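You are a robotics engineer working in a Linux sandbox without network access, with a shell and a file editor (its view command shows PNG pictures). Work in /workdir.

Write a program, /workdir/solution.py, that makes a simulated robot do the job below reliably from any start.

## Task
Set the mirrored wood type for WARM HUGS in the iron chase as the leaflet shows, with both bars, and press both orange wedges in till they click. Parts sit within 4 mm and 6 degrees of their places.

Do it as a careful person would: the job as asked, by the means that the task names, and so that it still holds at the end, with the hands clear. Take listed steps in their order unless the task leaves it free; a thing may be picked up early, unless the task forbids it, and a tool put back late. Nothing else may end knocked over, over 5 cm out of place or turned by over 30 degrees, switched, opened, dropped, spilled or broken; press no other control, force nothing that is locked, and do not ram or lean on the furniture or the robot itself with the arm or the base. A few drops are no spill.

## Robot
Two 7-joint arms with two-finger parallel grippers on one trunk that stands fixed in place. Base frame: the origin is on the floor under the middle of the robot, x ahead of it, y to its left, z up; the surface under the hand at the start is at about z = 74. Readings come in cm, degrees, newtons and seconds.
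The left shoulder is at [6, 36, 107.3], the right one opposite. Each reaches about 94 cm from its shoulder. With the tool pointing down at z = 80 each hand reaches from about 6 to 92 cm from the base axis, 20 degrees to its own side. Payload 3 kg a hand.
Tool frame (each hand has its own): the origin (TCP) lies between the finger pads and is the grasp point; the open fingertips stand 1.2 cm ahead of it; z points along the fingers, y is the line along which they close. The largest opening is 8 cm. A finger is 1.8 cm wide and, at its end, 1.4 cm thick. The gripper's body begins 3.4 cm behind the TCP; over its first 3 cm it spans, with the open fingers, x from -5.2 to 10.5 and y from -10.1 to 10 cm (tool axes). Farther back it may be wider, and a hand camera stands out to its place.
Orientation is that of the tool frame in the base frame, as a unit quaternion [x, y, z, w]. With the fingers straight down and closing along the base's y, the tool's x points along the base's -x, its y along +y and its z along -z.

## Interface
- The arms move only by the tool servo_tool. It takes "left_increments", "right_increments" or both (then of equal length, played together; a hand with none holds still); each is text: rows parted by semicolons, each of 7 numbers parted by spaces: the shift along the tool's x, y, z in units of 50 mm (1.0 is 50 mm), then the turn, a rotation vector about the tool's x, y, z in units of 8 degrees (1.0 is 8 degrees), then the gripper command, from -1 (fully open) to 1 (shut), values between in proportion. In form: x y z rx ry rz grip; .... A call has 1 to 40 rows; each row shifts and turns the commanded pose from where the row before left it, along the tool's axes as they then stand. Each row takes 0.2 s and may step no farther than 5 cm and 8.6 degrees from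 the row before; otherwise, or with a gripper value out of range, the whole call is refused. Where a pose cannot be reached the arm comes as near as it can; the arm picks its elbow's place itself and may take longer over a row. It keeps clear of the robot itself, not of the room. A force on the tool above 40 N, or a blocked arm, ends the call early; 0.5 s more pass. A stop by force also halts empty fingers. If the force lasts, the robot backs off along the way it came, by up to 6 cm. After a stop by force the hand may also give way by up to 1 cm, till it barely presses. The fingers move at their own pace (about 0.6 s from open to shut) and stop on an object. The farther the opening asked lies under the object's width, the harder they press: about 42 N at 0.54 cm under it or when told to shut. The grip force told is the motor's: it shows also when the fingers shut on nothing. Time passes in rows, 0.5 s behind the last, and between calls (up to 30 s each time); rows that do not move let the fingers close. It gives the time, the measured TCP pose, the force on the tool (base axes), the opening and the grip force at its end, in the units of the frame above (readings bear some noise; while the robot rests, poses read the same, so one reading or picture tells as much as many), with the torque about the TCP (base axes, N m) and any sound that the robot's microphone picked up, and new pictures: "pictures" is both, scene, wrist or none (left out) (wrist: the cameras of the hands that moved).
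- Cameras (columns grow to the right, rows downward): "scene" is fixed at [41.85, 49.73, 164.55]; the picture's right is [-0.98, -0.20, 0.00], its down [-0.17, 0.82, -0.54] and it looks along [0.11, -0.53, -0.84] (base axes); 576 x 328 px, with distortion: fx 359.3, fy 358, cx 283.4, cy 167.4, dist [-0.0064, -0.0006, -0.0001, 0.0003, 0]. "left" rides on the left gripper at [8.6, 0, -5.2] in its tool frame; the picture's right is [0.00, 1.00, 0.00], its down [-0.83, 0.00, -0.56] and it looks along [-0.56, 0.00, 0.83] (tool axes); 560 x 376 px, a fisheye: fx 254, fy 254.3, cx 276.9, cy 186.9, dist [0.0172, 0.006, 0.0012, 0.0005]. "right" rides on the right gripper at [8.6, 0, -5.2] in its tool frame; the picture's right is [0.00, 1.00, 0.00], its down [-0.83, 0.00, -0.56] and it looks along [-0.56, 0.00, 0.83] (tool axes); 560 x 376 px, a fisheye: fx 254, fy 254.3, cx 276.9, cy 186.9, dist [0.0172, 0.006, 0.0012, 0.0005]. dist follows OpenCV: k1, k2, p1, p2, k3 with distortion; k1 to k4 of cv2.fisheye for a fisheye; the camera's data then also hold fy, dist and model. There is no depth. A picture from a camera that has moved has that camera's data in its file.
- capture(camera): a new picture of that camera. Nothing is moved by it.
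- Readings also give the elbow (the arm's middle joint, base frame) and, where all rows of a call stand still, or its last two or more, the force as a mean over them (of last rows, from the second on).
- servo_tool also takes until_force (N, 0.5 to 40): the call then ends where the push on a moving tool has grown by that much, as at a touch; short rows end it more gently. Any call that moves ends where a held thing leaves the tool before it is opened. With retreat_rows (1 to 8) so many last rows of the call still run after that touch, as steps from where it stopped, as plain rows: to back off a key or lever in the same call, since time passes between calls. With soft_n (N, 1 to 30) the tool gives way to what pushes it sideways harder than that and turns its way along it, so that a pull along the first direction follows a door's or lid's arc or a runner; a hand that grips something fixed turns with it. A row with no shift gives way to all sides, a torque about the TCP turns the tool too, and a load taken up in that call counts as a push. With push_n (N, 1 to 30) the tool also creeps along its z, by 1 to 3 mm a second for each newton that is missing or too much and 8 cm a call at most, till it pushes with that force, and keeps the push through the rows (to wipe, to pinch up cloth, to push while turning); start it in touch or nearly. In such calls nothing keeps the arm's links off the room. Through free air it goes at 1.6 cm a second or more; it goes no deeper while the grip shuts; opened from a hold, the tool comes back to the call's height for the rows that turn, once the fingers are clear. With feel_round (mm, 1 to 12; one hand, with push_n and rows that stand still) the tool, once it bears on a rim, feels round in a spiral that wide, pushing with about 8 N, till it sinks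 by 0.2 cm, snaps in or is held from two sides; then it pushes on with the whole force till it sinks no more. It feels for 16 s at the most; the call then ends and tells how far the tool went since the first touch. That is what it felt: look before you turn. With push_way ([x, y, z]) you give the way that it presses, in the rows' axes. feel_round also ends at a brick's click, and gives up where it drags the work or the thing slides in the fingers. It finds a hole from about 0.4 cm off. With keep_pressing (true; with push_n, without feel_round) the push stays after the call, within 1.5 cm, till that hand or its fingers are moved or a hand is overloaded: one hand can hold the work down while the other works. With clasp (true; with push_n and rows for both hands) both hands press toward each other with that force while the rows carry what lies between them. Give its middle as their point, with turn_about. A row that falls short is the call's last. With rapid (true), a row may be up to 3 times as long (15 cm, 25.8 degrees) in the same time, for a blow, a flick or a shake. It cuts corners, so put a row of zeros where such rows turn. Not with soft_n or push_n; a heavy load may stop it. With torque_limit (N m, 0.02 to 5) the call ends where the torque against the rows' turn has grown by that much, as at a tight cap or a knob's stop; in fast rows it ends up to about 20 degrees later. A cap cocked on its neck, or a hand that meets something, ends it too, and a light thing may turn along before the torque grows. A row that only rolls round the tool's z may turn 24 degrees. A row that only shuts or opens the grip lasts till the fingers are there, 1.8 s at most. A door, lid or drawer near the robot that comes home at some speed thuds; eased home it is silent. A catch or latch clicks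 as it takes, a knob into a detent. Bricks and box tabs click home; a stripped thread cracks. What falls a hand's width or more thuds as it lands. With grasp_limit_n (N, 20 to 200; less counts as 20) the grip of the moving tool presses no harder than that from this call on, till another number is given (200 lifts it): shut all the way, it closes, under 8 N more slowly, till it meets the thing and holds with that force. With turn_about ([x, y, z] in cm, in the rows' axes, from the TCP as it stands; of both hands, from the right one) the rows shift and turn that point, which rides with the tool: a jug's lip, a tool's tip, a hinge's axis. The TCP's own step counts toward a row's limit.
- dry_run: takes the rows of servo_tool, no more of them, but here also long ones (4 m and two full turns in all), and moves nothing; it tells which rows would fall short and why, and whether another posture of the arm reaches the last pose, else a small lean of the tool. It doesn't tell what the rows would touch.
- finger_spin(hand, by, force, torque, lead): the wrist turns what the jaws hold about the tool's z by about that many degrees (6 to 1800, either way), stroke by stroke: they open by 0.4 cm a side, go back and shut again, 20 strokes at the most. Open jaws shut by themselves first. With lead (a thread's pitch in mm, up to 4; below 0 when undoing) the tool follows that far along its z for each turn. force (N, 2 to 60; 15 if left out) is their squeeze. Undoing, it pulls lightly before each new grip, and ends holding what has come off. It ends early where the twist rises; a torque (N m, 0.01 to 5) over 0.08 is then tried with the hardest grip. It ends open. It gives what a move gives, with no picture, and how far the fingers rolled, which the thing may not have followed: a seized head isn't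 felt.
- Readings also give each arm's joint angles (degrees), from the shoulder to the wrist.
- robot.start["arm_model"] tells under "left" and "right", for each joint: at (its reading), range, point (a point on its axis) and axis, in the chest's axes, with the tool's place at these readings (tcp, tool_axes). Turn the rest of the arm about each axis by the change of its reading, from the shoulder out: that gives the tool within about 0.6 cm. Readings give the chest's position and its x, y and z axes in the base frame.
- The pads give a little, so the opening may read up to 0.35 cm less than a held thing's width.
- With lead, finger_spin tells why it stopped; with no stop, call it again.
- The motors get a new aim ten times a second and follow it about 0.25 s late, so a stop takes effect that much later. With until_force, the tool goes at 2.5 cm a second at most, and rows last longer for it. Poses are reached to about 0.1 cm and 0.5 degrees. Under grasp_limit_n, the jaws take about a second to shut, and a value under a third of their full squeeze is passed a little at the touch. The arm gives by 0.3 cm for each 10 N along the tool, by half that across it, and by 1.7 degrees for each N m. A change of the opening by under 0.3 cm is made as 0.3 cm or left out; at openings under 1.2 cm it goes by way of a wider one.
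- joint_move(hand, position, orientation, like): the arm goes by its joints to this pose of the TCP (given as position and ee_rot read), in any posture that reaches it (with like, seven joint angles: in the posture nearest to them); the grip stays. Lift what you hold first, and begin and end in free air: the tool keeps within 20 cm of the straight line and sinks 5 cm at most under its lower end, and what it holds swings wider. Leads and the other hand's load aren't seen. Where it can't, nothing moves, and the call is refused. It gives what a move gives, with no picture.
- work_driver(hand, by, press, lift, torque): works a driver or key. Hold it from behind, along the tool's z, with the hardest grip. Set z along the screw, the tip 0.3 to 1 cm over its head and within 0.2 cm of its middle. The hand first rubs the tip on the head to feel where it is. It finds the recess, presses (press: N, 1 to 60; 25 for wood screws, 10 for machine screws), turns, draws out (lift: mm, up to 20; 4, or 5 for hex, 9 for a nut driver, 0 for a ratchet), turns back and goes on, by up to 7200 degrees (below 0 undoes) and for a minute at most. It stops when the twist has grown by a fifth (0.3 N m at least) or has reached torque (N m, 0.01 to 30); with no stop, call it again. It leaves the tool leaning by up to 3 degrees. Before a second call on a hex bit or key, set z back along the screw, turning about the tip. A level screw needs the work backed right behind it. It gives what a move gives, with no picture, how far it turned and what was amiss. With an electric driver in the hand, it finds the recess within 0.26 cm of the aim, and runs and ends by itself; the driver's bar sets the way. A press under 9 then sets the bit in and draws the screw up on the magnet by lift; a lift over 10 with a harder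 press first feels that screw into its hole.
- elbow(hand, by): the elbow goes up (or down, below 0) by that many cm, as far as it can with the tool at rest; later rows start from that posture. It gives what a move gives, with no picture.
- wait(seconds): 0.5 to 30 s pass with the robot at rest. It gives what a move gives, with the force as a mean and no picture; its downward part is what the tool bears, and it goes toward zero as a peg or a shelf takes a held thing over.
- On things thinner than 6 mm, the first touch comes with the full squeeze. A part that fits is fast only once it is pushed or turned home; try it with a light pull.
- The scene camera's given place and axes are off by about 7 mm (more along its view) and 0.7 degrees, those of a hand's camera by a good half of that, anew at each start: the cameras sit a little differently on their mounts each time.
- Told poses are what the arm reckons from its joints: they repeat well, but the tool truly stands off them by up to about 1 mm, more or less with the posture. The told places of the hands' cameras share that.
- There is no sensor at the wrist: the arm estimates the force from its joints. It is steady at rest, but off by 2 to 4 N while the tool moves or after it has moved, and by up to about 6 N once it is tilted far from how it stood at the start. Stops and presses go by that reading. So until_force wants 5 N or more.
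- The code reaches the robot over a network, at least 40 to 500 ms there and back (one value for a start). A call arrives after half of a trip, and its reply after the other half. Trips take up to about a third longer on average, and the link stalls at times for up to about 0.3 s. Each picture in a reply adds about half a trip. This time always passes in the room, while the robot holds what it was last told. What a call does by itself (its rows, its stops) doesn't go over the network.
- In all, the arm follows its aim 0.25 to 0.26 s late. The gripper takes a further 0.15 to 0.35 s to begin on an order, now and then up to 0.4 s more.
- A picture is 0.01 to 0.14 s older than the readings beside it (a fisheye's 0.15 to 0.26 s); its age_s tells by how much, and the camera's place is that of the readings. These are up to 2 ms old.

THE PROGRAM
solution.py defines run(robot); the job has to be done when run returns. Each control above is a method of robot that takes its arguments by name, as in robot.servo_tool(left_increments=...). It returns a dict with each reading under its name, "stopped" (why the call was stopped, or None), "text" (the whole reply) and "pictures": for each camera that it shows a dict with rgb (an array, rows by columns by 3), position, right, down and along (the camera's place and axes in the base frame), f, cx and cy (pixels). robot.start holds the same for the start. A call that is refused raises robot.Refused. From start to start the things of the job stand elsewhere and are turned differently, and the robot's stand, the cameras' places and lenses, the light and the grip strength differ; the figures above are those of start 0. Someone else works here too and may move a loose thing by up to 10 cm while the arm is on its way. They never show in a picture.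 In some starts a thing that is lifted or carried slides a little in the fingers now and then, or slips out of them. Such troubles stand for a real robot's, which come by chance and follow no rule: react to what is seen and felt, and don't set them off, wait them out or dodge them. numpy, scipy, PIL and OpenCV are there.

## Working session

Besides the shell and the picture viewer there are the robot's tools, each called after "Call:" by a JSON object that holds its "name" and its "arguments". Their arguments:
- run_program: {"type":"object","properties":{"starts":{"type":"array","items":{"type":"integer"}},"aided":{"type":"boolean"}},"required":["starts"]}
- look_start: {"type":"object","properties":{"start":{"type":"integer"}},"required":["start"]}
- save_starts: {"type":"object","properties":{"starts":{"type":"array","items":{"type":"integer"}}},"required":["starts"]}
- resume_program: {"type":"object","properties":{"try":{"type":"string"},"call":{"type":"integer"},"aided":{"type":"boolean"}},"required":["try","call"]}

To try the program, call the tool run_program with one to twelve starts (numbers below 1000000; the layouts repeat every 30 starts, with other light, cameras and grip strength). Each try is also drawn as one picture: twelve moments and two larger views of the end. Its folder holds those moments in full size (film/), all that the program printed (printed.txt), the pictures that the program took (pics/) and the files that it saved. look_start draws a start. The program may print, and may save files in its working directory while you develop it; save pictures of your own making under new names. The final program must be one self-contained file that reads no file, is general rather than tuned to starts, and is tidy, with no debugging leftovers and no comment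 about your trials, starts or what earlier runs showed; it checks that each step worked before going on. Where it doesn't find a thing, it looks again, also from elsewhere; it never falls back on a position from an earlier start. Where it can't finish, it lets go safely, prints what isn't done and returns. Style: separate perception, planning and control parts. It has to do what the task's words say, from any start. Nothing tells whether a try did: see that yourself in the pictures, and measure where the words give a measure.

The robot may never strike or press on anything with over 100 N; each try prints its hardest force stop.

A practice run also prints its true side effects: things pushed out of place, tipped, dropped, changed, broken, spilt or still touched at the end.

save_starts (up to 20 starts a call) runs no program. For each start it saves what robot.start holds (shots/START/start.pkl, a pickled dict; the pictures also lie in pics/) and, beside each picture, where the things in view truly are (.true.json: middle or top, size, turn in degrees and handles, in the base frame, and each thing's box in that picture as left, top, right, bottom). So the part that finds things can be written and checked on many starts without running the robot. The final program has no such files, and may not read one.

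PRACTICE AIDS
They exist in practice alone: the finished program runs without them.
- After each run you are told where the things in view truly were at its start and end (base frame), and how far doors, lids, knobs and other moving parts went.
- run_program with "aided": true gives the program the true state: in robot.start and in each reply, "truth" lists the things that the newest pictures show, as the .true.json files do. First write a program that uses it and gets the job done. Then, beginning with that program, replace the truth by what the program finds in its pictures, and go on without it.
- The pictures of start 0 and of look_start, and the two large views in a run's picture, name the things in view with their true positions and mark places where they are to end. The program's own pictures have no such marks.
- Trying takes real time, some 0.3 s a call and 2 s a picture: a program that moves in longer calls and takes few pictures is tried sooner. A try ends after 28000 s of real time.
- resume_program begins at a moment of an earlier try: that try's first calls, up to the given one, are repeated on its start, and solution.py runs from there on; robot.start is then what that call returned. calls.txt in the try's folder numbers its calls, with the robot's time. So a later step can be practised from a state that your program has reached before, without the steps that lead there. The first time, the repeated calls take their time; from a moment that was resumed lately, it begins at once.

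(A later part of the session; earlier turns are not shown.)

```bash
cd /workdir && cat src/32_parts.py src/33_bench.py
```

```text
# --- Finding the parts -------------------------------------------------------

GLYPH_SCALE, GLYPH_HALF = 8, 2.5
GLYPH_YAWS = np.arange(0, 360, 6)
GLYPH_DISC = np.linalg.norm(grid_on(Pose(), GLYPH_HALF, GLYPH_SCALE), axis=-1) < GLYPH_HALF
SLOPES = [turn(turn(Z, way) @ X, 20) for way in range(0, 360, 45)]
FAR, CLOSE = 4.5, 11.0
LEAST_SCORE = {"block": 0.62, "wedge": 0.55, "bar": 0.45}


def stamp(shape, yaw, half, scale, blur):
    """A block's inked face as a chart on that face would show it."""
    count, fine = 2 * int(half * scale) + 1, 4
    image = np.zeros((count * fine,) * 2, np.uint8)
    loops = [(loop @ turn(Z, -yaw)[:2, :2])[:, ::-1] * scale * fine + (count * fine - 1) / 2
             for loop in shape.loops]
    cv2.fillPoly(image, [np.rint(loop * 16).astype(np.int32) for loop in loops], 1, shift=4)
    image = cv2.resize(image.astype(np.float32), (count, count), interpolation=cv2.INTER_AREA)
    return cv2.GaussianBlur(image, (0, 0), blur * scale)


def standardised(rows):
    return unit(rows - rows.mean(-1, keepdims=True)).astype(np.float32)


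STAMPS = standardised(np.array([stamp(shape, yaw, GLYPH_HALF, GLYPH_SCALE, 0.12)[GLYPH_DISC]
                                for shape in BLOCKS.values() for yaw in GLYPH_YAWS]))


def by_score(guess):
    return -guess[0]


class Sighting:
    """A part in a picture: for each shape it might have, scores and poses, the best first."""

    def __init__(self, guesses, detail=0.0, doubt=0.15):
        guesses = {shape: sorted(found, key=by_score) for shape, found in guesses.items()}
        self.shape = max(guesses, key=lambda shape: guesses[shape][0][0])
        self.score, self.pose = guesses[self.shape][0]
        self.guesses = {shape: found for shape, found in guesses.items() if found[0][0] > self.score - doubt}
        self.detail, self.name = detail, None

    def fallen(self):
        return self.shape.kind == "block" and self.pose.R[2, 2] < 0.5

    def worth(self):
        return min(self.detail, CLOSE) * self.score ** 2

    def solids(self):
        return self.shape.solids_at(self.pose)

    def overlaps(self, other):
        near = np.linalg.norm(self.pose.p - other.pose.p) < 1.8
        return near or gap(self.solids(), other.solids()) < -0.7


def summits(chart, image, blur, least):
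    """The places on a chart where the smoothed image peaks."""
    soft = cv2.GaussianBlur(image, (0, 0), blur * chart.scale)
    return chart.points[(soft == cv2.dilate(soft, disc(3 * chart.scale))) & (soft > least)]


def in_full_view(view, point, radius):
    ring = point + radius * np.array([turn(Z, way) @ X for way in range(0, 360, 30)])
    return view.shows(np.vstack([point, ring])).all()


def grade(match):
    """Spreads out correlations, as the letters' bold faces differ only in their slits."""
    return 1 - 0.9 * np.sqrt(np.clip(1 - match, 0, 1))


def match_glyphs(view, plane, known):
    """For each block, the turns at which its glyph matches the ink near the plane's origin."""
    chart = Chart(view, plane, GLYPH_HALF + 1, GLYPH_SCALE, known)
    windows = sliding_window_view(chart(view.ink), GLYPH_DISC.shape)
    matches = standardised(windows[:, :, GLYPH_DISC].reshape(-1, STAMPS.shape[1])) @ STAMPS.T
    places = grid_on(Pose(), 1, GLYPH_SCALE).reshape(-1, 3) - (BODY / 2 + RELIEF) * Z
    scores, spots = (a.reshape(len(BLOCKS), -1) for a in (grade(matches.max(0)), matches.argmax(0)))
    guesses = {}
    for shape, score, spot in zip(BLOCKS.values(), scores, spots):
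        peaks = (score >= np.roll(score, 1)) & (score > np.roll(score, -1)) & (score > score.max() - 0.1)
        guesses[shape] = [(float(score[i]), plane @ Pose(places[spot[i]], turn(Z, GLYPH_YAWS[i])))
                          for i in np.union1d(np.flatnonzero(peaks), [score.argmax()])]
    return Sighting(guesses)


class Blob:
    """The paint round a point, seen along the ray, to compare a part's silhouette with."""

    def __init__(self, view, point, colour, known, half=3.5):
        ray = unit(point - view.pose.p)
        side = unit(np.cross(ray, X))
        self.plane = Pose(point, np.column_stack([side, np.cross(ray, side), ray]))
        self.chart = Chart(view, self.plane, half, 10, known)
        self.eye = self.plane.inverse() @ view.pose.p
        painted = self.chart(view.paint(*PART_PAINTS[colour]))
        labels = cv2.connectedComponents((painted > 0.3).astype(np.uint8))[1]
        self.body = painted * np.isin(labels, labels[np.linalg.norm(self.chart.points - point, axis=-1) < 1.2])
        self.ink = self.chart(view.paint("ink"))
        self.middle = np.average(self.chart.points, (0, 1), self.body + 1e-9)

    def drawn(self, points):
        rays = self.plane.inverse() @ points - self.eye
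        flat = (self.eye - rays * self.eye[2] / rays[:, 2:])[:, 1::-1]
        return np.rint((flat * self.chart.scale + len(self.body) // 2) * 16).astype(np.int32)

    def cover(self, shape, pose):
        body, ink = np.zeros_like(self.body), np.zeros_like(self.body)
        cv2.fillConvexPoly(body, cv2.convexHull(self.drawn(pose @ shape.vertices)), 1, shift=4)
        body *= self.chart.open
        shared = (body * self.body).sum()
        if shape.loops and pose.R[:, 2] @ self.plane.R[:, 2] < -0.1:
            face = np.insert(shape.loops[0], 2, BODY / 2 + RELIEF, axis=1)
            cv2.fillPoly(ink, [self.drawn(pose @ face)], 1, shift=4)
        stained = 0.7 * (np.abs(ink - self.ink) * body).sum()
        return float((shared - stained) / (body.sum() + self.body.sum() - shared + 1))


def match_silhouettes(view, bench, point, shapes, known):
    """Tries each way that these shapes can lie against the blob of their paint."""
    blob = Blob(view, point, shapes[0].colour, [*known, bench.floor_screen()])
    ground, guesses = bench.ground(blob.middle), {}
    for shape in shapes:
        guesses[shape] = []
        for stance in shape.stances[1:] if shape.loops else shape.stances:
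            place = view.toward(blob.middle, shape.resting(point, stance, ground).p[2])
            poses = [Pose(place, turn(Z, yaw) @ stance) for yaw in range(0, 360, 12)]
            scores = np.array([blob.cover(shape, pose) for pose in poses])
            best = scores.argmax()
            guesses[shape] += [(scores[i], poses[i]) for i in (best, best - len(poses) // 2)]
    return Sighting(guesses)


def sight_block(view, bench, point, missing, known):
    """A block by its glyph, level or leaning, or else a missing one that has fallen over."""
    face = view.toward(point, bench.ground(point) + BODY + RELIEF)
    faces = bench.form_faces()
    found = match_glyphs(view, Pose(face), faces)
    if 0.4 < found.score < 0.82 and bench.uneven(face, 3.5):
        leaning = max((match_glyphs(view, Pose(face + 0.2 * Z, R), faces) for R in SLOPES), key=lambda s: s.score)
        found = leaning if leaning.score > found.score + 0.03 else found
    if found.score > 0.64:
        return [found]
    return [match_silhouettes(view, bench, point, missing, known)] if missing else []


def sight_bar(view, bench, shape, chart):
    """The longest stripe of the bar's paint with other colours on both sides of it."""
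    painted, seen = chart(view.paint(shape.colour)), chart.open.astype(np.float32)
    if painted.sum() < 8 * chart.scale ** 2:
        return []
    score, pose = -1, None
    for yaw in range(0, 180, 6):
        core, near, far = (rectangle_filter(vec(*half), yaw, chart.scale, 10.5)
                           for half in ((7.5, 0.6), (8.2, 1.5), (9.5, 2.6)))
        inside, around = (cv2.filter2D(painted, -1, k / k.sum()) for k in (core, far - near))
        shown = cv2.filter2D(seen, -1, core / core.sum())
        scores = (inside - 1.5 * around) / np.maximum(shown, 0.7) ** 0.5
        if scores.max() > score:
            score, pose = float(scores.max()), Pose(chart.points.reshape(-1, 3)[scores.argmax()], turn(Z, yaw))
    poses = [shape.resting(pose.p, pose.R @ stance, bench.ground(pose.p)) for stance in shape.stances]
    return [Sighting({shape: [(score, Pose(view.toward(pose.p, p.p[2]), p.R)) for p in poses]})]


def likeness(view, shape, pose, support, known=()):
    """How well a fitted part explains the picture, from 0 to about 1."""
    if shape.loops and pose.R[:, 2] @ unit(view.pose.p - pose.p) > 0.3 and pose.R[2, 2] > 0.5:
        chart = Chart(view, pose @ Pose((0, 0, BODY / 2 + RELIEF)), 2.2, 20)
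        face = (np.abs(grid_on(Pose(), 2.2, 20)[..., :2]) < shape.size[:2] / 2 + 0.05).all(-1) & chart.open
        match = correlation(*(a.ravel() for a in (chart(view.ink), stamp(shape, 0, 2.2, 20, 0.075), face)))
        return 0.3 * support + 0.7 * float(grade(match)) + 0.1
    if shape.kind == "bar":
        return support
    return 0.7 * support + 0.3 * Blob(view, pose.p, shape.colour, known).cover(shape, pose)


def measure(view, bench, shape, guess, known):
    """Fits a part as it lies level and, where the ground is uneven, as it leans."""
    hiding, screens = known + bench.chase_solids()[1:], [*known, bench.floor_screen()]
    level = shape.resting(guess.p, shape.levelled(guess.R), bench.ground(guess.p))
    level = Pose(view.toward(guess.p, level.p[2]), level.R)
    pose, support = fit_resting(view, shape, level, (0.6, 0.6, 0.02), (0.1, 0.1, 8), hiding)
    best = (likeness(view, shape, pose, support, screens), pose)
    if bench.uneven(np.vstack([pose.p, pose @ shape.vertices]), 0.8):
        pose, _ = fit_resting(view, shape, guess, (0.6, 0.6, 0.4), (12, 12, 8), hiding)
        sink = bench.headroom(shape, pose)
        pose = Pose(view.toward(pose.p, pose.p[2] - sink), pose.R) if abs(sink) < 0.6 else pose
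        pose, support = fit_part(view, shape, Prior(pose, (0.3, 0.3, 0.08), (4, 4, 4)), hiding, (4, 3, 2))
        score, points = likeness(view, shape, pose, support, screens), pose @ shape.vertices
        if score > best[0] + 0.03 and points[:, 2].min() > min(map(bench.ground, points)) - 0.25:
            best = (score, pose)
    return best


def examine(view, bench, sighting, known):
    """The sighting with its likeliest guesses fitted to the picture."""
    ranked = sorted(((score, shape, pose) for shape, found in sighting.guesses.items() for score, pose in found),
                    key=by_score)
    guesses = {}
    for _, shape, pose in ranked[:10]:
        guesses.setdefault(shape, []).append(measure(view, bench, shape, pose, known))
    return Sighting(guesses, sighting.detail, 0.15 if sighting.fallen() else 0.05)


def sight_parts(view, bench, shapes, missing):
    """What the picture shows of the loose parts, measured where they are close."""
    known = bench.form_solids()
    masks = [box.grown(0.1) for box in known]
    chart, tops = (Chart(view, bench.table.pose.at_height(bench.height + 2), bench.table.size[:2] / 2, 3, solids)
                   for solids in (masks, bench.form_faces()))
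    useful = (view.detail(chart.points) > FAR) & ~bench.leaflet_floor().covers(chart.points)
    chart.open &= useful
    found = [s for shape in shapes if shape.kind == "bar" for s in sight_bar(view, bench, shape, chart)]
    if WEDGE in shapes:
        found += [match_silhouettes(view, bench, point, [WEDGE], masks)
                  for point in summits(chart, chart(view.paint("orange")), 0.8, 0.25) if in_full_view(view, point, 2)]
    if any(shape.kind == "block" for shape in shapes):
        wooden = useful * tops(view.paint("ink")) + chart(0.4 * view.paint("brown") + 0.3 * view.paint("wood"))
        found += [s for point in summits(chart, wooden, 1, 0.15) if in_full_view(view, point, 2.3)
                  for s in sight_block(view, bench, point, missing, masks)]
    kept = []
    for sighting in sorted(found, key=lambda s: 0.3 * s.fallen() - s.score):
        if sighting.score > 0.45 and not any(sighting.overlaps(other) for other in kept):
            sighting.detail = float(view.detail(sighting.pose.p))
            sighting = examine(view, bench, sighting, known) if sighting.detail > CLOSE else sighting
            if sighting.score > LEAST_SCORE[sighting.shape.kind]:
                kept.append(sighting)
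    return kept


def measure_held(view, shape, held):
    """The held part's pose in the tool's axes, where it may have slid or pivoted, and its likeness."""
    sink = 0.02 if shape.kind == "bar" else 0.3
    prior = Prior(view.tool @ held, (0.4, 0.04, sink), (0.5, 8, 0.5), view.tool.R)
    slides = [(0, 0, 0), (0, 0.5, 0), (0.7, 0, 0), (-0.7, 0, 0), (0, 0, 15), (0, 0, -15)]
    best = (0, held)
    for x, z, pivot in slides:
        start = view.tool @ Pose((x, 0, z), turn(Y, pivot)) @ held
        pose, support = fit_part(view, shape, prior, [], (14, 9, 5, 3, 2, 2), start)
        local = view.tool.inverse() @ pose
        score = likeness(view, shape, pose, support) - misturn(local.R, held.R) / 300
        best = min(best, (score, local), key=by_score)
        if best[0] > 0.9:
            break
    return best


# --- What is known of the bench ----------------------------------------------

CHASE_SUPPORT = 0.55

# How far a part may be off its place: to the foot, sideways, in height, and in degrees.
SEATED = {"block": (0.5, 0.7, 0.25, 7), "bar": (0.35, 0.35, 0.25, 2.5), "wedge": (0.4, 0.4, 0.6, 7)}
NEARLY_SEATED = {"block": (4, 4, 0.25, 25), "bar": (4, 3.5, 1, 12), "wedge": (0, 0, 0, 0)}


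class Bench:
    """The fixtures, the parts that are set (in the chase's axes) and the loose ones."""

    def __init__(self, table, board, chase, leaflet):
        self.table, self.board, self.chase, self.leaflet = table, board, chase, leaflet
        self.form, self.sightings, self.in_hand = {}, [], None
        self.awkward = []

    @property
    def height(self):
        return top_of(self.table)

    def leaflet_floor(self):
        """The part of the table that the leaflet stands on."""
        foot = self.leaflet.pose @ (self.leaflet.size * (-0.5, 0, 0.5))
        side = LEAFLET_SIZE[0] / 2 + 1
        frame = Pose(foot, turn(Z, heading(self.leaflet.pose.R[:, 1]) - 90))
        return span((-0.5, 25), (-side, side), (0, 1)).moved(frame)

    def floor_screen(self):
        """Covers the wooden floor that shows past the table's front edge."""
        return Box(self.table.pose @ Pose(-self.table.size[0] * X), self.table.size)

    def chase_solids(self):
        return [box.moved(self.chase) for box in CHASE_SOLIDS]

    def form_solids(self, without=None):
        return [box for name, pose in self.form.items() if name != without
                for box in SHAPES[name].solids_at(self.chase @ pose)]

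    def form_faces(self):
        """Thin plates on the parts that are set."""
        return [Box(self.chase @ pose @ Pose((SHAPES[name].size[2] + RELIEF) / 2 * Z), (*SHAPES[name].size[:2], RELIEF))
                for name, pose in self.form.items()]

    def things(self, without=None):
        """All that stands on the table, with margins for how well it is known."""
        boxes = [self.leaflet.grown(1.0), *self.chase_solids(), *self.form_solids(without)]
        for sighting in self.sightings:
            if without is None or sighting.name != without:
                margin = 0.1 if sighting.detail > CLOSE else 0.5
                boxes += [box.grown((margin, margin, 0.1)) for box in sighting.solids()]
        return boxes

    def obstacles(self, without=None):
        return [self.table, self.board.grown((0.3, 0.3, 0)), *self.things(without)]

    def ground(self, point):
        """The height of the level surface under a point."""
        levels = (self.board, self.chase_solids()[0])
        return max([self.height] + [top_of(box) for box in levels if box.covers(point, 0.3)])

    def uneven(self, points, radius):
        """Whether something at these points could lean on the chase or the board's edge."""
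        at_edge = self.board.covers(points, radius).any() and not self.board.covers(points, -radius).all()
        return at_edge or self.chase_solids()[0].covers(points, radius).any()

    def headroom(self, shape, pose):
        """How far a part is above whatever would bear it."""
        points = pose @ np.vstack([shape.vertices, shape.edges[:, :3]])
        floor = np.full(len(points), self.height)
        for box in (self.board, *self.chase_solids(), *self.form_solids()):
            under = box.covers(points, -0.1) & (points[:, 2] > top_of(box) - 0.7)
            floor = np.where(under, np.maximum(floor, top_of(box)), floor)
        return float((points[:, 2] - floor).min())

    def was_awkward(self, name, pose):
        """Whether the part has lain like this before and had to be moved."""
        return any(other == name and np.linalg.norm(pose.p - before.p) < 5
                   and misturn(SHAPES[name].twin_near(pose, before.R).R, before.R) < 20 for other, before in self.awkward)

    def sighting(self, name):
        return next((s for s in self.sightings if s.name == name), None)

    def forget(self, name):
        self.form.pop(name, None)
        self.sightings = [s for s in self.sightings if s.name != name]

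    def expect(self, name, pose):
        """Notes where a part has probably come to lie."""
        self.forget(name)
        self.sightings.append(Sighting({SHAPES[name]: [(0.9, pose)]}))
        self.sightings[-1].name = name

    def offset(self, name, pose):
        """A pose in the chase's axes, its distance from the part's place along them, and its misturn."""
        local = SHAPES[name].twin_near(self.chase.inverse() @ pose, PLACES[name].R)
        return local, np.abs(local.p - PLACES[name].p), misturn(local.R, PLACES[name].R)

    def seat(self, name, pose):
        """Counts the part as set if it lies flat at its place; its neighbours close what gap is left."""
        local, distance, angle = self.offset(name, pose)
        *slack, play = SEATED[SHAPES[name].kind]
        seated = (distance < slack).all() and angle < play
        if seated:
            self.forget(name)
            self.form[name] = local
        return seated

    def needs_sliding(self, name, pose):
        """Whether the part stands in the chase the right way round, near its place."""
        _, distance, angle = self.offset(name, pose)
        *slack, play = NEARLY_SEATED[SHAPES[name].kind]
        return (distance < slack).all() and angle < play

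    def notice(self, view, sought=None):
        """Takes in what a picture shows; the sought part has to be found in it anew."""
        names = [name for name in PLACES if name not in self.form and name != self.in_hand]
        before = {s.name: s.pose.p for s in self.sightings}
        self.sightings = [s for s in self.sightings if not (sought and s.name == sought) and not gone(view, s)]
        standing = {s.name for s in self.sightings if not s.fallen()}
        missing = [BLOCKS[name] for name in names if name in BLOCKS and name not in standing]
        fresh = sight_parts(view, self, list(dict.fromkeys(SHAPES[name] for name in names)), missing)
        for new in fresh:
            rivals = [old for old in self.sightings if old.overlaps(new)]
            if all(old.worth() < 1.15 * new.worth() for old in rivals if old.name or old in fresh):
                self.sightings = [old for old in self.sightings if old not in rivals] + [new]
        self.hand_out(names, before)

    def hand_out(self, names, before):
        """Gives each name to one sighting; between equals, to the one nearest to where it was."""
        merit = np.zeros((len(names), len(self.sightings)))
        for j, sighting in enumerate(self.sightings):
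            sighting.name = None
            for i, name in enumerate(names):
                if SHAPES[name] in sighting.guesses:
                    away = np.linalg.norm(sighting.pose.p - before.get(name, self.chase @ PLACES[name].p))
                    merit[i, j] = (sighting.guesses[SHAPES[name]][0][0] - 0.2 * sighting.fallen()
                                   + 0.02 / (1 + away) + 0.03 * (name == WEDGES[0]))
        for i, j in zip(*linear_sum_assignment(merit, maximize=True)):
            if merit[i, j] > 0:
                self.sightings[j].name = names[i]
        self.sightings = [s for s in self.sightings if s.name or s.shape.kind != "bar"]

    def track_chase(self, view):
        """Measures the chase anew, as it is loose; false if the picture does not show it there."""
        hiding = self.form_solids() + view.load
        chase, support = fit_chase(view, self.chase, hiding)
        note("chase", chase.p - self.chase.p, heading(chase.R[:, 0]), support)  #dbg
        if support > CHASE_SUPPORT:
            self.chase = chase
        return support > CHASE_SUPPORT


def find_bench(views, height):
    board = find_board(views, height + BOARD)
    chase = board and find_chase(views, board)
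    leaflet = board and find_leaflet(sorted(views, key=lambda view: -view.tool.p[2])[:4], board)
    return Bench(find_table(views, board), board, chase, leaflet) if chase and leaflet else None


def gone(view, sighting):
    """Whether the picture plainly shows that a part is no longer where it was seen."""
    middle = sighting.pose.p
    if view.detail(middle) < FAR + 1 or not in_full_view(view, middle, 2.5):
        return False
    points = sighting.pose @ (sighting.shape.vertices * 0.3)
    return read(view.paint(*PART_PAINTS[sighting.shape.colour]), view.project(points)[None]).mean() < 0.1
```

```bash
cd /workdir && cat src/40_plan.py
```

```text
# =============================================================================
# Planning
# =============================================================================

DOWN = np.diag([-1.0, 1.0, -1.0])
SHOULDER, WRIST = vec(6, 36, 107.3), 20.7
WIDEST, EYE = 8.0, vec(8.6, 0, -5.2)
TRAVEL_HEIGHT, CARRY_HEIGHT = 9.0, 7.0
TIP_FROM, TIP_TO = 50, -34
HANDOVER_OFFSET, OVERHANG = 5.8, 0.6
WEDGE_TRIALS = (0, 0.08, -0.08, 0.16, -0.16, 0.24, -0.24)
PARKED_JOINTS = [-10, -31, 0, 160, 0, 51, -30]


def upright(yaw):
    """The tool pointing down, with its camera looking along this heading."""
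    return turn(Z, yaw) @ DOWN


def lean_and_yaw(R):
    lean = unit(np.cross(-Z, R[:, 2])) * angle_between(-Z, R[:, 2])
    return lean, heading(-(turn(lean, 1).T @ R)[:, 0])


class Reach:
    """What one arm can get at."""

    def __init__(self, side):
        self.side, self.sign = side, 1 if side == "left" else -1
        self.shoulder = SHOULDER * (1, self.sign, 1)
        self.park = Pose((40, 42 * self.sign, 100), upright(-20 * self.sign))

    def easy_yaw(self, place):
        return heading(place - self.shoulder) - 45 * self.sign

    def yaw(self, pose):
        """The tool's yaw as the wrist's range counts it."""
        easy = self.easy_yaw(pose.p)
        return easy + wrap(lean_and_yaw(pose.R)[1] - easy)

    def strain(self, pose):
        """How awkward a pose is for the arm; infinite where it is out of reach."""
        stretch = np.linalg.norm(pose @ (-WRIST * Z) - self.shoulder)
        twist = abs(self.yaw(pose) - self.easy_yaw(pose.p))
        across = -self.sign * pose.p[1]
        if stretch > 78.5 or twist > 148 or across > 20:
            return np.inf
        return max(0, stretch - 73) / 2 + max(0, twist - 110) / 10 + max(0, across) / 5

    def path(self, poses, step, swing=8.4):
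        """The poses with others between them, at most a step and a swing apart."""
        path = poses[:1]
        for a, b in zip(poses, poses[1:]):
            first, last = (np.r_[pose.p, lean_and_yaw(pose.R)[0], self.yaw(pose)] for pose in (a, b))
            change = last - first
            rows = max(np.linalg.norm(change[:3]) / step, (np.linalg.norm(change[3:6]) + abs(change[6])) / swing)
            for state in np.linspace(first, last, int(np.ceil(rows - 1e-6)) + 1)[1:]:
                path.append(Pose(state[:3], turn(state[3:6], 1) @ upright(state[6])))
        return path


REACHES = [Reach("left"), Reach("right")]


def plan_route(bench, reach, start, goal, opening, load):
    """Up, across and down again, higher or nearer to the robot where something is in the way."""
    moving = [box.grown(0.4) for box in finger_solids(opening) + HAND_BODY + load]
    obstacles = bench.obstacles()
    for lift, retreat in sorted(itertools.product((0, 3, 8), (0, 6, 12, 20)), key=sum):
        height = bench.height + (CARRY_HEIGHT if load else TRAVEL_HEIGHT) + lift
        ends = [pose.at_height(max(pose.p[2], height)) for pose in (start, goal)]
        limit = max(start.p[0], goal.p[0]) - retreat
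        way = [ends[0], *(pose.shifted(min(0, limit - pose.p[0]) * X) for pose in ends), ends[1]]
        if all(gap([box.moved(pose) for box in moving], obstacles) > -0.3 for pose in reach.path(way, 2.5)[1:-1]):
            return way + [goal]
    return None


def plan_surveys(bench):
    """Views from above that together show all of the table where parts can lie."""
    middle = bench.board.pose.at_height(bench.height)
    return [(reach, middle @ Pose((x, y * reach.sign, z), upright(yaw * reach.sign)))
            for reach in REACHES
            for x, y, z, yaw in ((-14, 12, 19, 0), (-14, 34, 19, 0), (8, 38, 20, 0), (8, 14, 21, 0))]


def plan_search(bench, name, near, again):
    """Close views of what could be the part, then surveys from new places, first round where it was."""
    shape = SHAPES[name]
    for sighting in sorted(bench.sightings, key=lambda s: s.score):
        if sighting.shape.kind == shape.kind and sighting.detail < CLOSE and (sighting.score < 0.7 or not sighting.name):
            yield from itertools.islice(plan_looks(bench, shape, sighting.pose, None), 1)
    for round_ in (2 * again, 2 * again + 1):
        shift = turn(Z, 137 * round_) @ vec(6, 0, -2 * (round_ % 3)) * (round_ > 0)
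        for reach, pose in sorted(plan_surveys(bench), key=lambda survey: np.linalg.norm(survey[1].p - near)):
            pose = pose.shifted(shift)
            if reach.strain(pose) < np.inf and gap(hand_solids(pose, WIDEST), bench.obstacles()) > 0.5:
                yield reach, pose


def plan_calibration(bench, reach):
    """Views of the chase from several sides and heights."""
    middle = bench.chase @ (RAIL * Z)
    away = (middle - reach.shoulder) * (1, 1, 0)
    middle = middle - unit(away) * max(0, np.linalg.norm(away) - 74)
    views = []
    for yaw, ahead, aside, height, pitch in ((0, 0, 0, 11, 0), (0, -5, 0, 9, -22), (-90, 0, -7, 11, 0),
                                             (-90, 0, 0, 17, 0), (-165, 0, 0, 10, 0), (-90, 2, 7, 9, 0),
                                             (-90, 0, 0, 5.5, 0)):
        R = upright(yaw * reach.sign)
        views.append(Pose(middle + R @ vec(-ahead, aside * reach.sign, -height), R @ turn(Y, pitch)))
    return [pose for pose in views if reach.strain(pose) < np.inf]


def upper_face(pose):
    """Which of a part's axes stands most nearly upright, and its way up."""
    axis = np.abs(pose.R[2]).argmax()
    return axis, pose.R[:, axis] * np.sign(pose.R[2, axis])


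def plan_looks(bench, shape, pose, pick):
    """Close views of a part's upper face, first those from where the hand goes on to take it."""
    obstacles, looks = bench.obstacles(), []
    for reach in REACHES:
        sideways = unit(np.cross(pose.p - reach.shoulder, Z))
        wanted = lean_and_yaw(pick.tool.R)[1] if pick else reach.easy_yaw(pose.p)
        for lean, swing in itertools.product((0, 15, 30), range(-180, 180, 30)):
            R = turn(sideways, lean) @ upright(wanted + swing)
            tool = Pose(pose.p - (9.5 if shape.kind == "bar" else 6.5) * R[:, 2], R)
            slant = angle_between(tool @ EYE - pose.p, upper_face(pose)[1])
            cost = reach.strain(tool) + lean / 8 + abs(swing) / 30 + max(0, slant - 42) / 3
            looks.append((cost + 8 * (bool(pick) and pick.reach is not reach), reach, tool))
    for cost, reach, tool in sorted(looks, key=lambda look: look[0]):
        if cost < np.inf and gap(hand_solids(tool, WIDEST), obstacles) > 0.5:
            yield reach, tool


# --- Taking a part -----------------------------------------------------------

class Pick:
    """A grasp and what it is for: to set the part, tip it up, roll it over or just move it.

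    If the tool comes at the part askew, the part turns square to the pads as they shut.
    """

    def __init__(self, reach, purpose, square, pose, width, cost=0, askew=np.eye(3)):
        self.reach, self.purpose, self.width = reach, purpose, width
        self.tool = Pose(pose.p + askew @ (square.p - pose.p), askew @ square.R)
        self.held = square.inverse() @ pose
        self.cost = cost + reach.strain(self.tool)
        self.spread = 2.5 * (np.abs(self.tool.R[:, 1] @ pose.R).sum() - 1)
        self.opening = None


def grasp(shape, pose, closing, overlap, pitch=0, along=0):
    """The tool over the part's upper face, with the fingertips this far down its sides."""
    axis, up = upper_face(pose)
    level = np.column_stack([np.cross(up, closing), closing, -up])
    R = level @ turn(Y, pitch)
    tips = pose.p + up * (shape.size[axis] / 2 - overlap) + level[:, 0] * along
    return Pose(tips - TIP * R[:, 2], R)


def setting_axes(reach, name):
    """The part's axes in the tool's while it is set."""
    return upright(0 if name in WEDGES else -90 * reach.sign).T @ PLACES[name].R


def pinches(shape, pose):
    """The directions along which the fingers can shut on a part, with its axis and width there."""
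    for axis in range(3):
        if axis != upper_face(pose)[0] and shape.size[axis] < 6 and (shape.kind, axis) != ("wedge", 1):
            width = shape.size[axis] + (RELIEF if shape.kind == "block" and axis == 2 else 0)
            yield from ((sign * pose.R[:, axis], axis, width) for sign in (1, -1))


def useful_picks(bench, reach, name, pose):
    """The grasps that get a part into the chase or onto its foot."""
    shape = SHAPES[name]
    standing = shape.twin_near(pose, turn(Z, heading(pose.R[:, 0]))).R[2, 2] > 0.7
    for closing, axis, width in pinches(shape, pose):
        if standing:
            pick = Pick(reach, "set", grasp(shape, pose, closing, 0.8 if name in FIRST_ROW else 0.65), pose, width)
            pick.held = shape.twin_near(pick.held, setting_axes(reach, name))
            if misturn(pick.held.R, setting_axes(reach, name)) < 1:
                home = bench.chase @ PLACES[name] @ pick.held.inverse()
                pick.cost += reach.strain(home) + abs(reach.yaw(home) - reach.yaw(pick.tool)) / 500
                yield pick
        elif shape.kind == "bar":
            yield Pick(reach, "roll", grasp(shape, pose, closing, 0.75, along=HANDOVER_OFFSET), pose, width)
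        elif axis != 2:
            tool = grasp(shape, pose, closing, 0.55 if shape.kind == "wedge" else 0.8, TIP_FROM)
            foot_to_robot = pose.R[0, 2] > 0.7 or pose.R[2, 2] < -0.7
            if foot_to_robot and abs(lean_and_yaw(tool.R)[1]) < 30:
                yield Pick(reach, "tip", tool, pose, width)


def moving_picks(bench, reach, name, pose):
    """Any grasps that will lift a part, also where it is hemmed in or far off."""
    shape = SHAPES[name]
    for closing, axis, width in pinches(shape, pose):
        slants = [(np.eye(3), 0)] + [(turn(about, angle), 20) for about, most in ((Z, 20), (np.cross(closing, Z), 15))
                                     for angle in (most, -most)]
        for (overlap, a), (pitch, b), (askew, c) in itertools.product(
                ((0.9, 0), (0.6, 3)), ((0, 0), (15, 3), (-15, 3), (30, 6), (-30, 6)), slants):
            cost = 50 + a + b + c + 10 * (axis == 2)
            yield Pick(reach, "move", grasp(shape, pose, closing, overlap, pitch), pose, width, cost, askew)


def plan_picks(bench, name, pose, kinds=(useful_picks, moving_picks)):
    """The grasps that the hand has room for, the most useful first and the tight ones last."""
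    obstacles, things = bench.obstacles(without=name), bench.things(without=name)
    for kind in kinds:
        picks = [pick for reach in REACHES for pick in kind(bench, reach, name, pose) if pick.cost < np.inf]
        tight = []
        for pick in sorted(picks, key=lambda p: p.cost):
            for spare in (1.8, 0.8):
                pick.opening = min(pick.width + spare + pick.spread, WIDEST)
                hand = hand_solids(pick.tool, pick.opening)
                if gap(hand, obstacles) > 0.05 and gap(hand, things) > 0.25:
                    yield pick
                    break
            else:
                tight += [pick] * (gap(hand, obstacles) > 0.05)
        yield from tight


# --- Putting a part down on the board ----------------------------------------

def plan_stopovers(bench, reach, name, held, tool, purpose, fussy):
    """Tool poses that leave the held part on a free spot, and how it will lie there.

    If fussy, only those from which the next grasp gets the part nearer to being set.
    """
    shape = SHAPES[name]
    if purpose == "tip":
        foot = -held.R[:, 2]
        pitch = -np.degrees(np.arctan2(foot[0], foot[2]))
        turns = [DOWN @ turn(Y, TIP_TO if abs(pitch) > 70 else max(TIP_TO, pitch))]
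    else:
        level = shape.levelled(tool.R @ held.R) @ held.R.T
        square = turn(Z, -lean_and_yaw(level)[1]) @ level
        turns = [turn(Z, yaw) @ square for yaw in range(0, 360, 30)]
        turns.sort(key=lambda R: abs(reach.yaw(Pose(tool.p, R)) - reach.yaw(tool)))
    spots = grid_on(bench.board.pose, bench.board.size[:2] / 2 - 4, 0.5).reshape(-1, 3)
    costs = np.linalg.norm(spots - tool.p, axis=1) + 0.7 * np.linalg.norm(spots - bench.chase @ (-12 * X), axis=1)
    things, obstacles = bench.things(), bench.obstacles()
    opening = float(np.abs(held.R[1]) @ shape.size) + 0.8
    for spot in spots[np.argsort(costs)]:
        if gap([Box(Pose(spot + Z), (5, 5, 2))], things) < 0:
            continue
        for R in turns:
            pose = shape.resting(spot, R @ held.R, top_of(bench.board))
            lying = shape.resting(spot, shape.levelled(pose.R), top_of(bench.board))
            goal = pose @ held.inverse()
            if (reach.strain(goal) > 4 or not bench.board.covers(pose @ shape.vertices, -1.5).all()
                    or gap(shape.solids_at(pose), things) < 1.5 or gap(hand_solids(goal, opening), things) < 0.5):
                continue
            goal = goal.shifted(max(0, 0.2 - gap(hand_solids(goal, opening), obstacles)) * Z)
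            onward = plan_picks(bench, name, lying, [useful_picks])
            if not fussy or (not bench.was_awkward(name, lying) and any(pick.cost < 5 for pick in onward)):
                yield goal, lying


# --- Setting a part in the chase ---------------------------------------------

def sits_well(reach, name, held):
    """Whether the part is still square in the fingers, and neither too deep nor about to fall."""
    shape, tips = SHAPES[name], held.inverse() @ (TIP * Z)
    return (misturn(held.R, setting_axes(reach, name)) < 9 and 0.2 < shape.size[2] / 2 - tips[2] < 1.2
            and np.abs(tips[:2]).max() < (2 if shape.kind == "bar" else 0.55))


def crowding(bench, name):
    """How far the parts that are set reach into this one's place, from the head and from the left."""
    shape, place = SHAPES[name], PLACES[name]
    head, left = ((place @ shape.vertices)[:, i].max() for i in (0, 1))
    back = side = 0.0
    for other, pose in bench.form.items():
        near, far = (f(pose @ SHAPES[other].vertices, axis=0) for f in (np.min, np.max))
        if PLACES[other].p[0] > place.p[0] + 0.5 and near[1] < left + 1 and far[1] > left - shape.size[0] - 1:
            back = max(back, head - near[0])
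        elif abs(PLACES[other].p[0] - place.p[0]) < 0.5 and PLACES[other].p[1] > place.p[1]:
            side = max(side, left - near[1])
    return back, side


def plan_settings(bench, reach, name, held):
    """Ways of the tool from over the chase to where it lets go, to be tried one after the other.

    Each leg is to lower or to push.  The fingers have no room between the rows, so the part is let go
    from as low as they can get.  A block is pushed into its corner before that, a bar is left with
    one end on the rail, and a wedge feels for the gap between its ribs.
    """
    shape, place = SHAPES[name], PLACES[name]
    head, left = crowding(bench, name)
    opening, obstacles = float(np.abs(held.R[1]) @ shape.size) + 0.5, bench.chase_solids() + bench.form_solids()

    def tool(x, y, z):
        return bench.chase @ place.shifted((x, y, z)) @ held.inverse()

    def lowest(*spots, floor=0.12):
        return next((z for z in np.arange(floor, 2.5, 0.05)
                     if all(gap(hand_solids(tool(x, y, z), opening), obstacles) > 0.17 for x, y in spots)), 2.5)

    def wedge_way(aside):
        spot = (-0.1, aside)
        return [("lower", tool(*spot, 2.0)), ("lower", tool(*spot, lowest(spot)))]

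    def bar_way(spare):
        spot = (-head - 0.35 - spare, OVERHANG * reach.sign)
        return [("lower", tool(*spot, 3.0)), ("lower", tool(*spot, lowest(spot, floor=RAIL + 0.05)))]

    def block_way(spare):
        x, y = -head - 0.25 - spare, -left - 0.25 - spare
        drop = lowest((x, y), (0.1, 0.1))
        legs = [("lower", tool(x, y, 2.8))]
        if place.p[1] - shape.size[0] / 2 + y > 0.15 - INNER[1]:
            return legs + [("lower", tool(x, y, drop)), ("push", tool(0.1, 0.1, drop))]
        over, home = max(drop, RAIL + 0.3), 0.13 + 0.7 * spare
        return legs + [("lower", tool(x, y, over)), ("push", tool(x, home, over)),
                       ("lower", tool(x, home - 0.03, drop)), ("push", tool(0.1, 0.08, drop))]

    if shape.kind == "wedge":
        return map(wedge_way, WEDGE_TRIALS)
    return map(bar_way if shape.kind == "bar" else block_way, (0, 0.1, 0.2))


def bar_strokes(name, local):
    """The fingertips' ways that slide a bar off the rail and then up to its row."""
    home = PLACES[name].p[0]
    for x, y, _ in local @ (np.outer((1, -1), X) * BAR[0] / 2):
        if abs(y) > INNER[1] - 0.35:
            yield [vec(min(x, home) - 0.9, np.sign(y) * (reached + FINGER_WIDTH / 2), BAR[2] + 0.2)
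                   for reached in (max(abs(y), INNER[1]) + 0.7, INNER[1] - 0.35)]
    start, stop = (x - BAR[1] / 2 - FINGER_THICKNESS for x in (min(local.p[0], home) - 0.6, home + 0.08))
    height = 0.3 if start - FINGER_THICKNESS > 1 - INNER[0] else RAIL + 0.17
    yield [vec(start, 0, height), vec(stop, 0, height)]


def block_strokes(name, local, clear):
    """The fingertips' ways that slide a block up to its neighbour and then to the head."""
    (back, right, _), (back_home, right_home, _) = ((pose @ SHAPES[name].vertices).min(0) for pose in (local, PLACES[name]))
    sideways = [(local.p[0], y - FINGER_WIDTH / 2) for y in (right - 0.5, right_home - 0.05)]
    onward = [(x - FINGER_THICKNESS, PLACES[name].p[1]) for x in (back - 0.5, back_home)]
    for spots, distance in ((sideways, right_home - right), (onward, back_home - back)):
        strokes = ([vec(*spot, z) for spot in spots] for z in np.arange(0.6, BODY - 0.3, 0.1))
        yield from itertools.islice((stroke for stroke in strokes if all(map(clear, stroke))), int(distance > 0.2))


def plan_strokes(bench, reach, name, pose):
    """Where the shut fingers start and stop to slide a part to its place."""
    local, obstacles = bench.chase.inverse() @ pose, bench.chase_solids() + bench.form_solids()

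    def tool(tips):
        return bench.chase @ Pose(tips + TIP * Z, upright(-90 * reach.sign))

    def clear(tips):
        return gap(hand_solids(tool(tips), 0), obstacles) > 0.12

    strokes = bar_strokes(name, local) if name in BARS else block_strokes(name, local, clear)
    return [[tool(tips) for tips in stroke] for stroke in strokes]


def plan_handover(bench, giver, taker, held):
    """Tool poses in which one hand shows a bar and the other takes it by its other two faces."""
    shape = BARS["reglet"]
    giving = Pose((46, HANDOVER_OFFSET * giver.sign, bench.height + 16), turn(Y, 45) @ upright(-90 * giver.sign))
    R = turn(Y, -45) @ upright(-90 * taker.sign)
    bar = shape.twin_near(giving @ held, R @ UPSIDE_DOWN)
    R = bar.R @ UPSIDE_DOWN
    taking = Pose(bar @ vec(HANDOVER_OFFSET, 0, BAR[2] / 2 - 0.9 + TIP), R)
    return giving, taking, taking.inverse() @ bar
```

```bash
cd /workdir && cat src/45_debug.py src/50_control.py
```

```text
import pickle, sys, time
LOG = {"n": 0, "clock": 0, "truth": []}
np.set_printoptions(suppress=True, linewidth=250, precision=2)
TRUE_NAMES = {'heart': 'heart block', 'snowflake': 'snowflake block', 'fir': 'fir block', 'reglet': 'brown reglet bar', 'foot stick': 'blue foot stick', 'left wedge': 'orange quoin wedge', 'right wedge': 'orange quoin wedge', **{c: f'letter {c.lower()} block' for c in 'MRAWSGUH'}}
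def note(*a):
    def f(v):
        if isinstance(v, (float, np.floating)): return '%.2f' % v
        if isinstance(v, tuple): return '(' + ' '.join(f(x) for x in v) + ')'
        return str(v)
    with open('log.txt', 'a') as o: o.write('%6.1f ' % LOG['clock'] + ' '.join(f(v) for v in a) + '\n')
def log_reply(arm, reply, part, options):
    LOG['clock'] = reply['clock']
    if reply.get('truth'): LOG['truth'] = reply['truth']
    note('   .', arm.side[0], part[-1].p, arm.pose.p - part[-1].p, '%.1f' % misturn(arm.pose.R, part[-1].R), 'F', arm.force,  'w', arm.opening, 'J', '%d/%d/%d' % tuple(reply[arm.side + '_joint angles'][:3]), 'E', '%d/%d' % tuple(reply[arm.side + '_elbow'][1:]), options.get('until_force', ''), (reply['stopped'] or '')[:110], reply.get('heard') or '', [l[:150] for l in reply['text'].split('\n') if 'short' in l] or '')
def log_view(arm, picture, reply):
    LOG['n'] += 1; m = arm.camera.mount
    pickle.dump((picture, arm.pose.p, arm.pose.R, reply.get('truth'), arm.opening, (m.p, m.R), LOG.get('state') and LOG['state']()), open('v%03d_%s.pkl' % (LOG['n'], arm.side), 'wb'))
    note('view', LOG['n'], arm.side)
def true_of(name, p):
    found = [t for t in LOG['truth'] if t['name'] == TRUE_NAMES[name]]
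    return min(found, key=lambda t: np.linalg.norm(p - t['centre'])) if found else None
def versus(name, pose):
    t = true_of(name, pose.p)
    if not t: return ''
    lift = 0.1 if name in BLOCKS else 0
    return 'vs truth %s yaw %.1f tilt %.0f/%d' % (pose.p + lift * Z - t['centre'], wrap(heading(pose.R[:, 0]) - t['yaw'], 360 / min(2, len(SHAPES[name].twins))), angle_between(pose.R[:, 2], Z), t['tilt'])
def log_bench(job):
    bench = job.bench
    def state():
        box = lambda b: (b.pose.p, b.pose.R, b.size)
        return dict(table=box(bench.table), board=box(bench.board), leaflet=box(bench.leaflet), chase=(bench.chase.p, bench.chase.R), form={n: (p.p, p.R) for n, p in bench.form.items()}, hand=bench.in_hand, held=job.held and (job.held.p, job.held.R),
                    loose=[(s.name, [n for n in SHAPES if SHAPES[n] is s.shape][0], s.pose.p, s.pose.R, s.score, s.detail) for s in bench.sightings])
    LOG['state'] = state
    note('BENCH', bench.board.pose.p, bench.board.size, bench.chase.p, [(s.name, round(float(s.score), 2)) for s in bench.sightings])
def log_sighting(name, s):
    if s is None: return note('SIGHT', name, 'none')
    score, pose = s.guesses[SHAPES[name]][0]
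    note('SIGHT', name, score, s.detail, pose.p, heading(pose.R[:, 0]), angle_between(pose.R[:, 2], Z), versus(name, pose), [round(float(g[0]), 2) for gs in s.guesses.values() for g in gs][:5])
def log_hold(job, name, score, held):
    note('HOLD', name, score, held.p - job.held.p, turn_vector(held.R @ job.held.R.T), versus(name, job.arm.pose @ held))
def log_setting(bench, name, score, pose):
    local = SHAPES[name].twin_near(bench.chase.inverse() @ pose, PLACES[name].R)
    note('SET', name, score, local.p - PLACES[name].p, turn_vector(local.R @ PLACES[name].R.T), versus(name, pose))


DRILL = {'on': DRILL_ON, 'plan': None}
def drill(job, name):
    """Dev only: lets a part fall over the chase to practise the recovery."""
    arm, bench = job.arm, job.bench
    if not DRILL['on']: return
    if DRILL['plan'] is None:
        rng = DRILL['rng'] = np.random.default_rng(int(arm.robot.start['pictures']['left']['rgb'].astype(int).sum()) + DRILL['on'])
        DRILL['plan'] = [rng.choice(list(FIRST_ROW)[1:]), *rng.choice(list(SECOND_ROW), 2, replace=False), rng.choice(WEDGES)] + ['reglet'] * (rng.random() < 0.5) + ['foot stick'] * (rng.random() < 0.7)
        DRILL['plan'] = [str(n) for n in DRILL['plan'] if DRILL_KINDS is None or SHAPES[str(n)].kind in DRILL_KINDS]
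    if name not in DRILL['plan']: return
    DRILL['plan'].remove(name); rng = DRILL['rng']
    shift = vec(*rng.uniform(-3, 3, 2), 0) * (rng.random() < 0.7)
    if name in BARS: shift *= (1, 2, 1)
    arm.move(Pose(arm.aim.p + shift, turn(Z, rng.uniform(-15, 15) * bool(shift.any())) @ arm.aim.R))
    width, arm.held_width = arm.held_width, None
    arm.grip(width + 0.7); arm.grip(width - 0.8)
    arm.look()
    t = true_of(name, arm.pose.p)
    note('DROP', name, shift, t and (np.round(t['centre'] - bench.chase @ PLACES[name].p, 1), t['yaw'], t['tilt']))
    raise Setback('DRILL')
# =============================================================================
# Control
# =============================================================================

class Setback(Exception):
    """A step did not go as planned; the job lets go safely, looks again and tries anew."""


class Arm:
    """One arm.  The robot takes steps from its commanded pose, which is followed here as the aim."""

    def __init__(self, robot, reach, sounds):
        self.robot, self.reach, self.side, self.sounds = robot, reach, reach.side, sounds
        self.camera = Camera()
        self.asked, self.held_width, self.load = WIDEST, None, []
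        self.take_in(robot.start)
        self.aim, self.doubt = self.pose, 0.02 ** 2

    def take_in(self, reply):
        rotation = Rotation.from_quat(reply[self.side + "_ee_rot"]).as_matrix()
        self.pose = Pose(reply[self.side + "_position"], rotation)
        self.force = np.array(reply[self.side + "_ft_force"], float)
        self.opening = reply[self.side + "_gripper_width"]
        self.winding = abs(reply[self.side + "_joint angles"][2])
        self.sounds += [sound for sound in ("snap", "pop") for _ in range(str(reply.get("heard")).count(sound))]

    def rows(self, poses):
        steps = [a.inverse() @ b for a, b in zip(poses, poses[1:])]
        grip = float(np.clip(1 - 2 * self.asked / WIDEST, -1, 1))
        rows = [(*step.p / 5, *turn_vector(step.R) / 8, grip) for step in steps]
        return {self.side + "_increments": "; ".join(" ".join(f"{v:.6f}" for v in row) for row in rows)}

    def play(self, poses, **options):
        """Runs the rows through these poses and gives the last reply."""
        for first in range(0, len(poses) - 1, 40):
            part = poses[first:first + 41]
            reply = self.robot.servo_tool(**self.rows(part), **options)
            self.take_in(reply)
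            self.aim = part[-1]
            self.doubt += (0.003 * np.linalg.norm(part[-1].p - part[0].p)) ** 2
            log_reply(self, reply, part, options)  #dbg
            if reply["stopped"]:
                self.aim, self.doubt = self.pose, 0.05 ** 2
                if "as was asked" in reply["stopped"]:
                    self.aim = min(self.reach.path(part, 0.01), key=lambda pose: np.linalg.norm(pose.p - self.pose.p))
                    break
                raise Setback(reply["stopped"])
        if self.held_width and abs(self.opening - self.held_width) > 0.35:
            raise Setback("the part has slipped")
        return reply

    def move(self, *way, step=4.5):
        """Through free air, where the measured pose tells what the commanded one is."""
        poses = self.reach.path([self.aim, *way], step)
        self.play(poses + poses[-1:] * (len(poses) == 1))
        error = self.pose.p - self.aim.p
        if np.linalg.norm(error) > 0.4 or misturn(self.pose.R, self.aim.R) > 2:
            self.aim, self.doubt = self.pose, 0.05 ** 2
            if np.linalg.norm(error) > 2.5:
                raise Setback("the arm fell short")
            return
        gain = self.doubt / (self.doubt + 0.045 ** 2)
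        self.aim, self.doubt = self.aim.shifted(gain * error), self.doubt * (1 - gain)

    def swing_to_park(self):
        """Many moves wind up the shoulder; a move by the joints undoes that.  False if it is refused."""
        park = self.reach.park
        try:
            reply = self.robot.joint_move(hand=self.side, position=park.p.tolist(), like=PARKED_JOINTS,
                                          orientation=Rotation.from_matrix(park.R).as_quat().tolist())
        except self.robot.Refused:
            note("REFUSED", sys.exc_info()[1])  #dbg
            return False
        self.take_in(reply)
        log_reply(self, reply, [park], {'until_force': 'UNWIND'})  #dbg
        self.aim, self.doubt = self.pose, 0.05 ** 2
        return np.linalg.norm(self.pose.p - park.p) < 2

    def push(self, goal, step):
        """In touch with something, which holds the tool off its aim."""
        poses = self.reach.path([self.aim, goal], step)
        self.play(poses + poses[-1:])

    def feel(self, goal, step=0.3, force=8):
        """Goes until it meets something; gives how far short of the goal that is."""
        poses = self.reach.path([self.aim, goal], step)
        reply = self.play(poses + poses[-1:] * (len(poses) == 1), until_force=force)
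        return float(np.linalg.norm(self.pose.p - goal.p)) if reply["stopped"] else 0.0

    def grip(self, opening):
        self.asked = opening
        self.play([self.aim] * 2)

    def clasp(self, width, tolerance):
        """Shuts on a part of this width; false if there is none between the fingers."""
        self.grip(width - 0.8)
        found = -0.35 < self.opening - width < tolerance
        self.held_width = self.opening if found else None
        return found

    def release(self, spare):
        width, self.held_width, self.load = self.held_width or self.opening, None, []
        self.grip(width + spare)

    def look(self):
        reply = self.play([self.aim] * 2, pictures="wrist")
        picture = reply["pictures"].get(self.side) or self.robot.capture(camera=self.side)["pictures"][self.side]
        log_view(self, picture, reply)  #dbg
        load = [box.moved(self.pose) for box in self.load]
        return View(picture, self.camera, self.pose, hand_solids(self.pose, self.opening), load)

    def can_follow(self, way):
        poses = self.reach.path([self.aim, *way], 20, 30)
        reply = self.robot.dry_run(**self.rows((poses + poses[-1:])[:41]))
        note("dry", self.side, way[-1].p, reply["text"][:160]) if "fall short" in reply["text"] else None  #dbg
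        return self.side + " hand would fall short" not in reply
```

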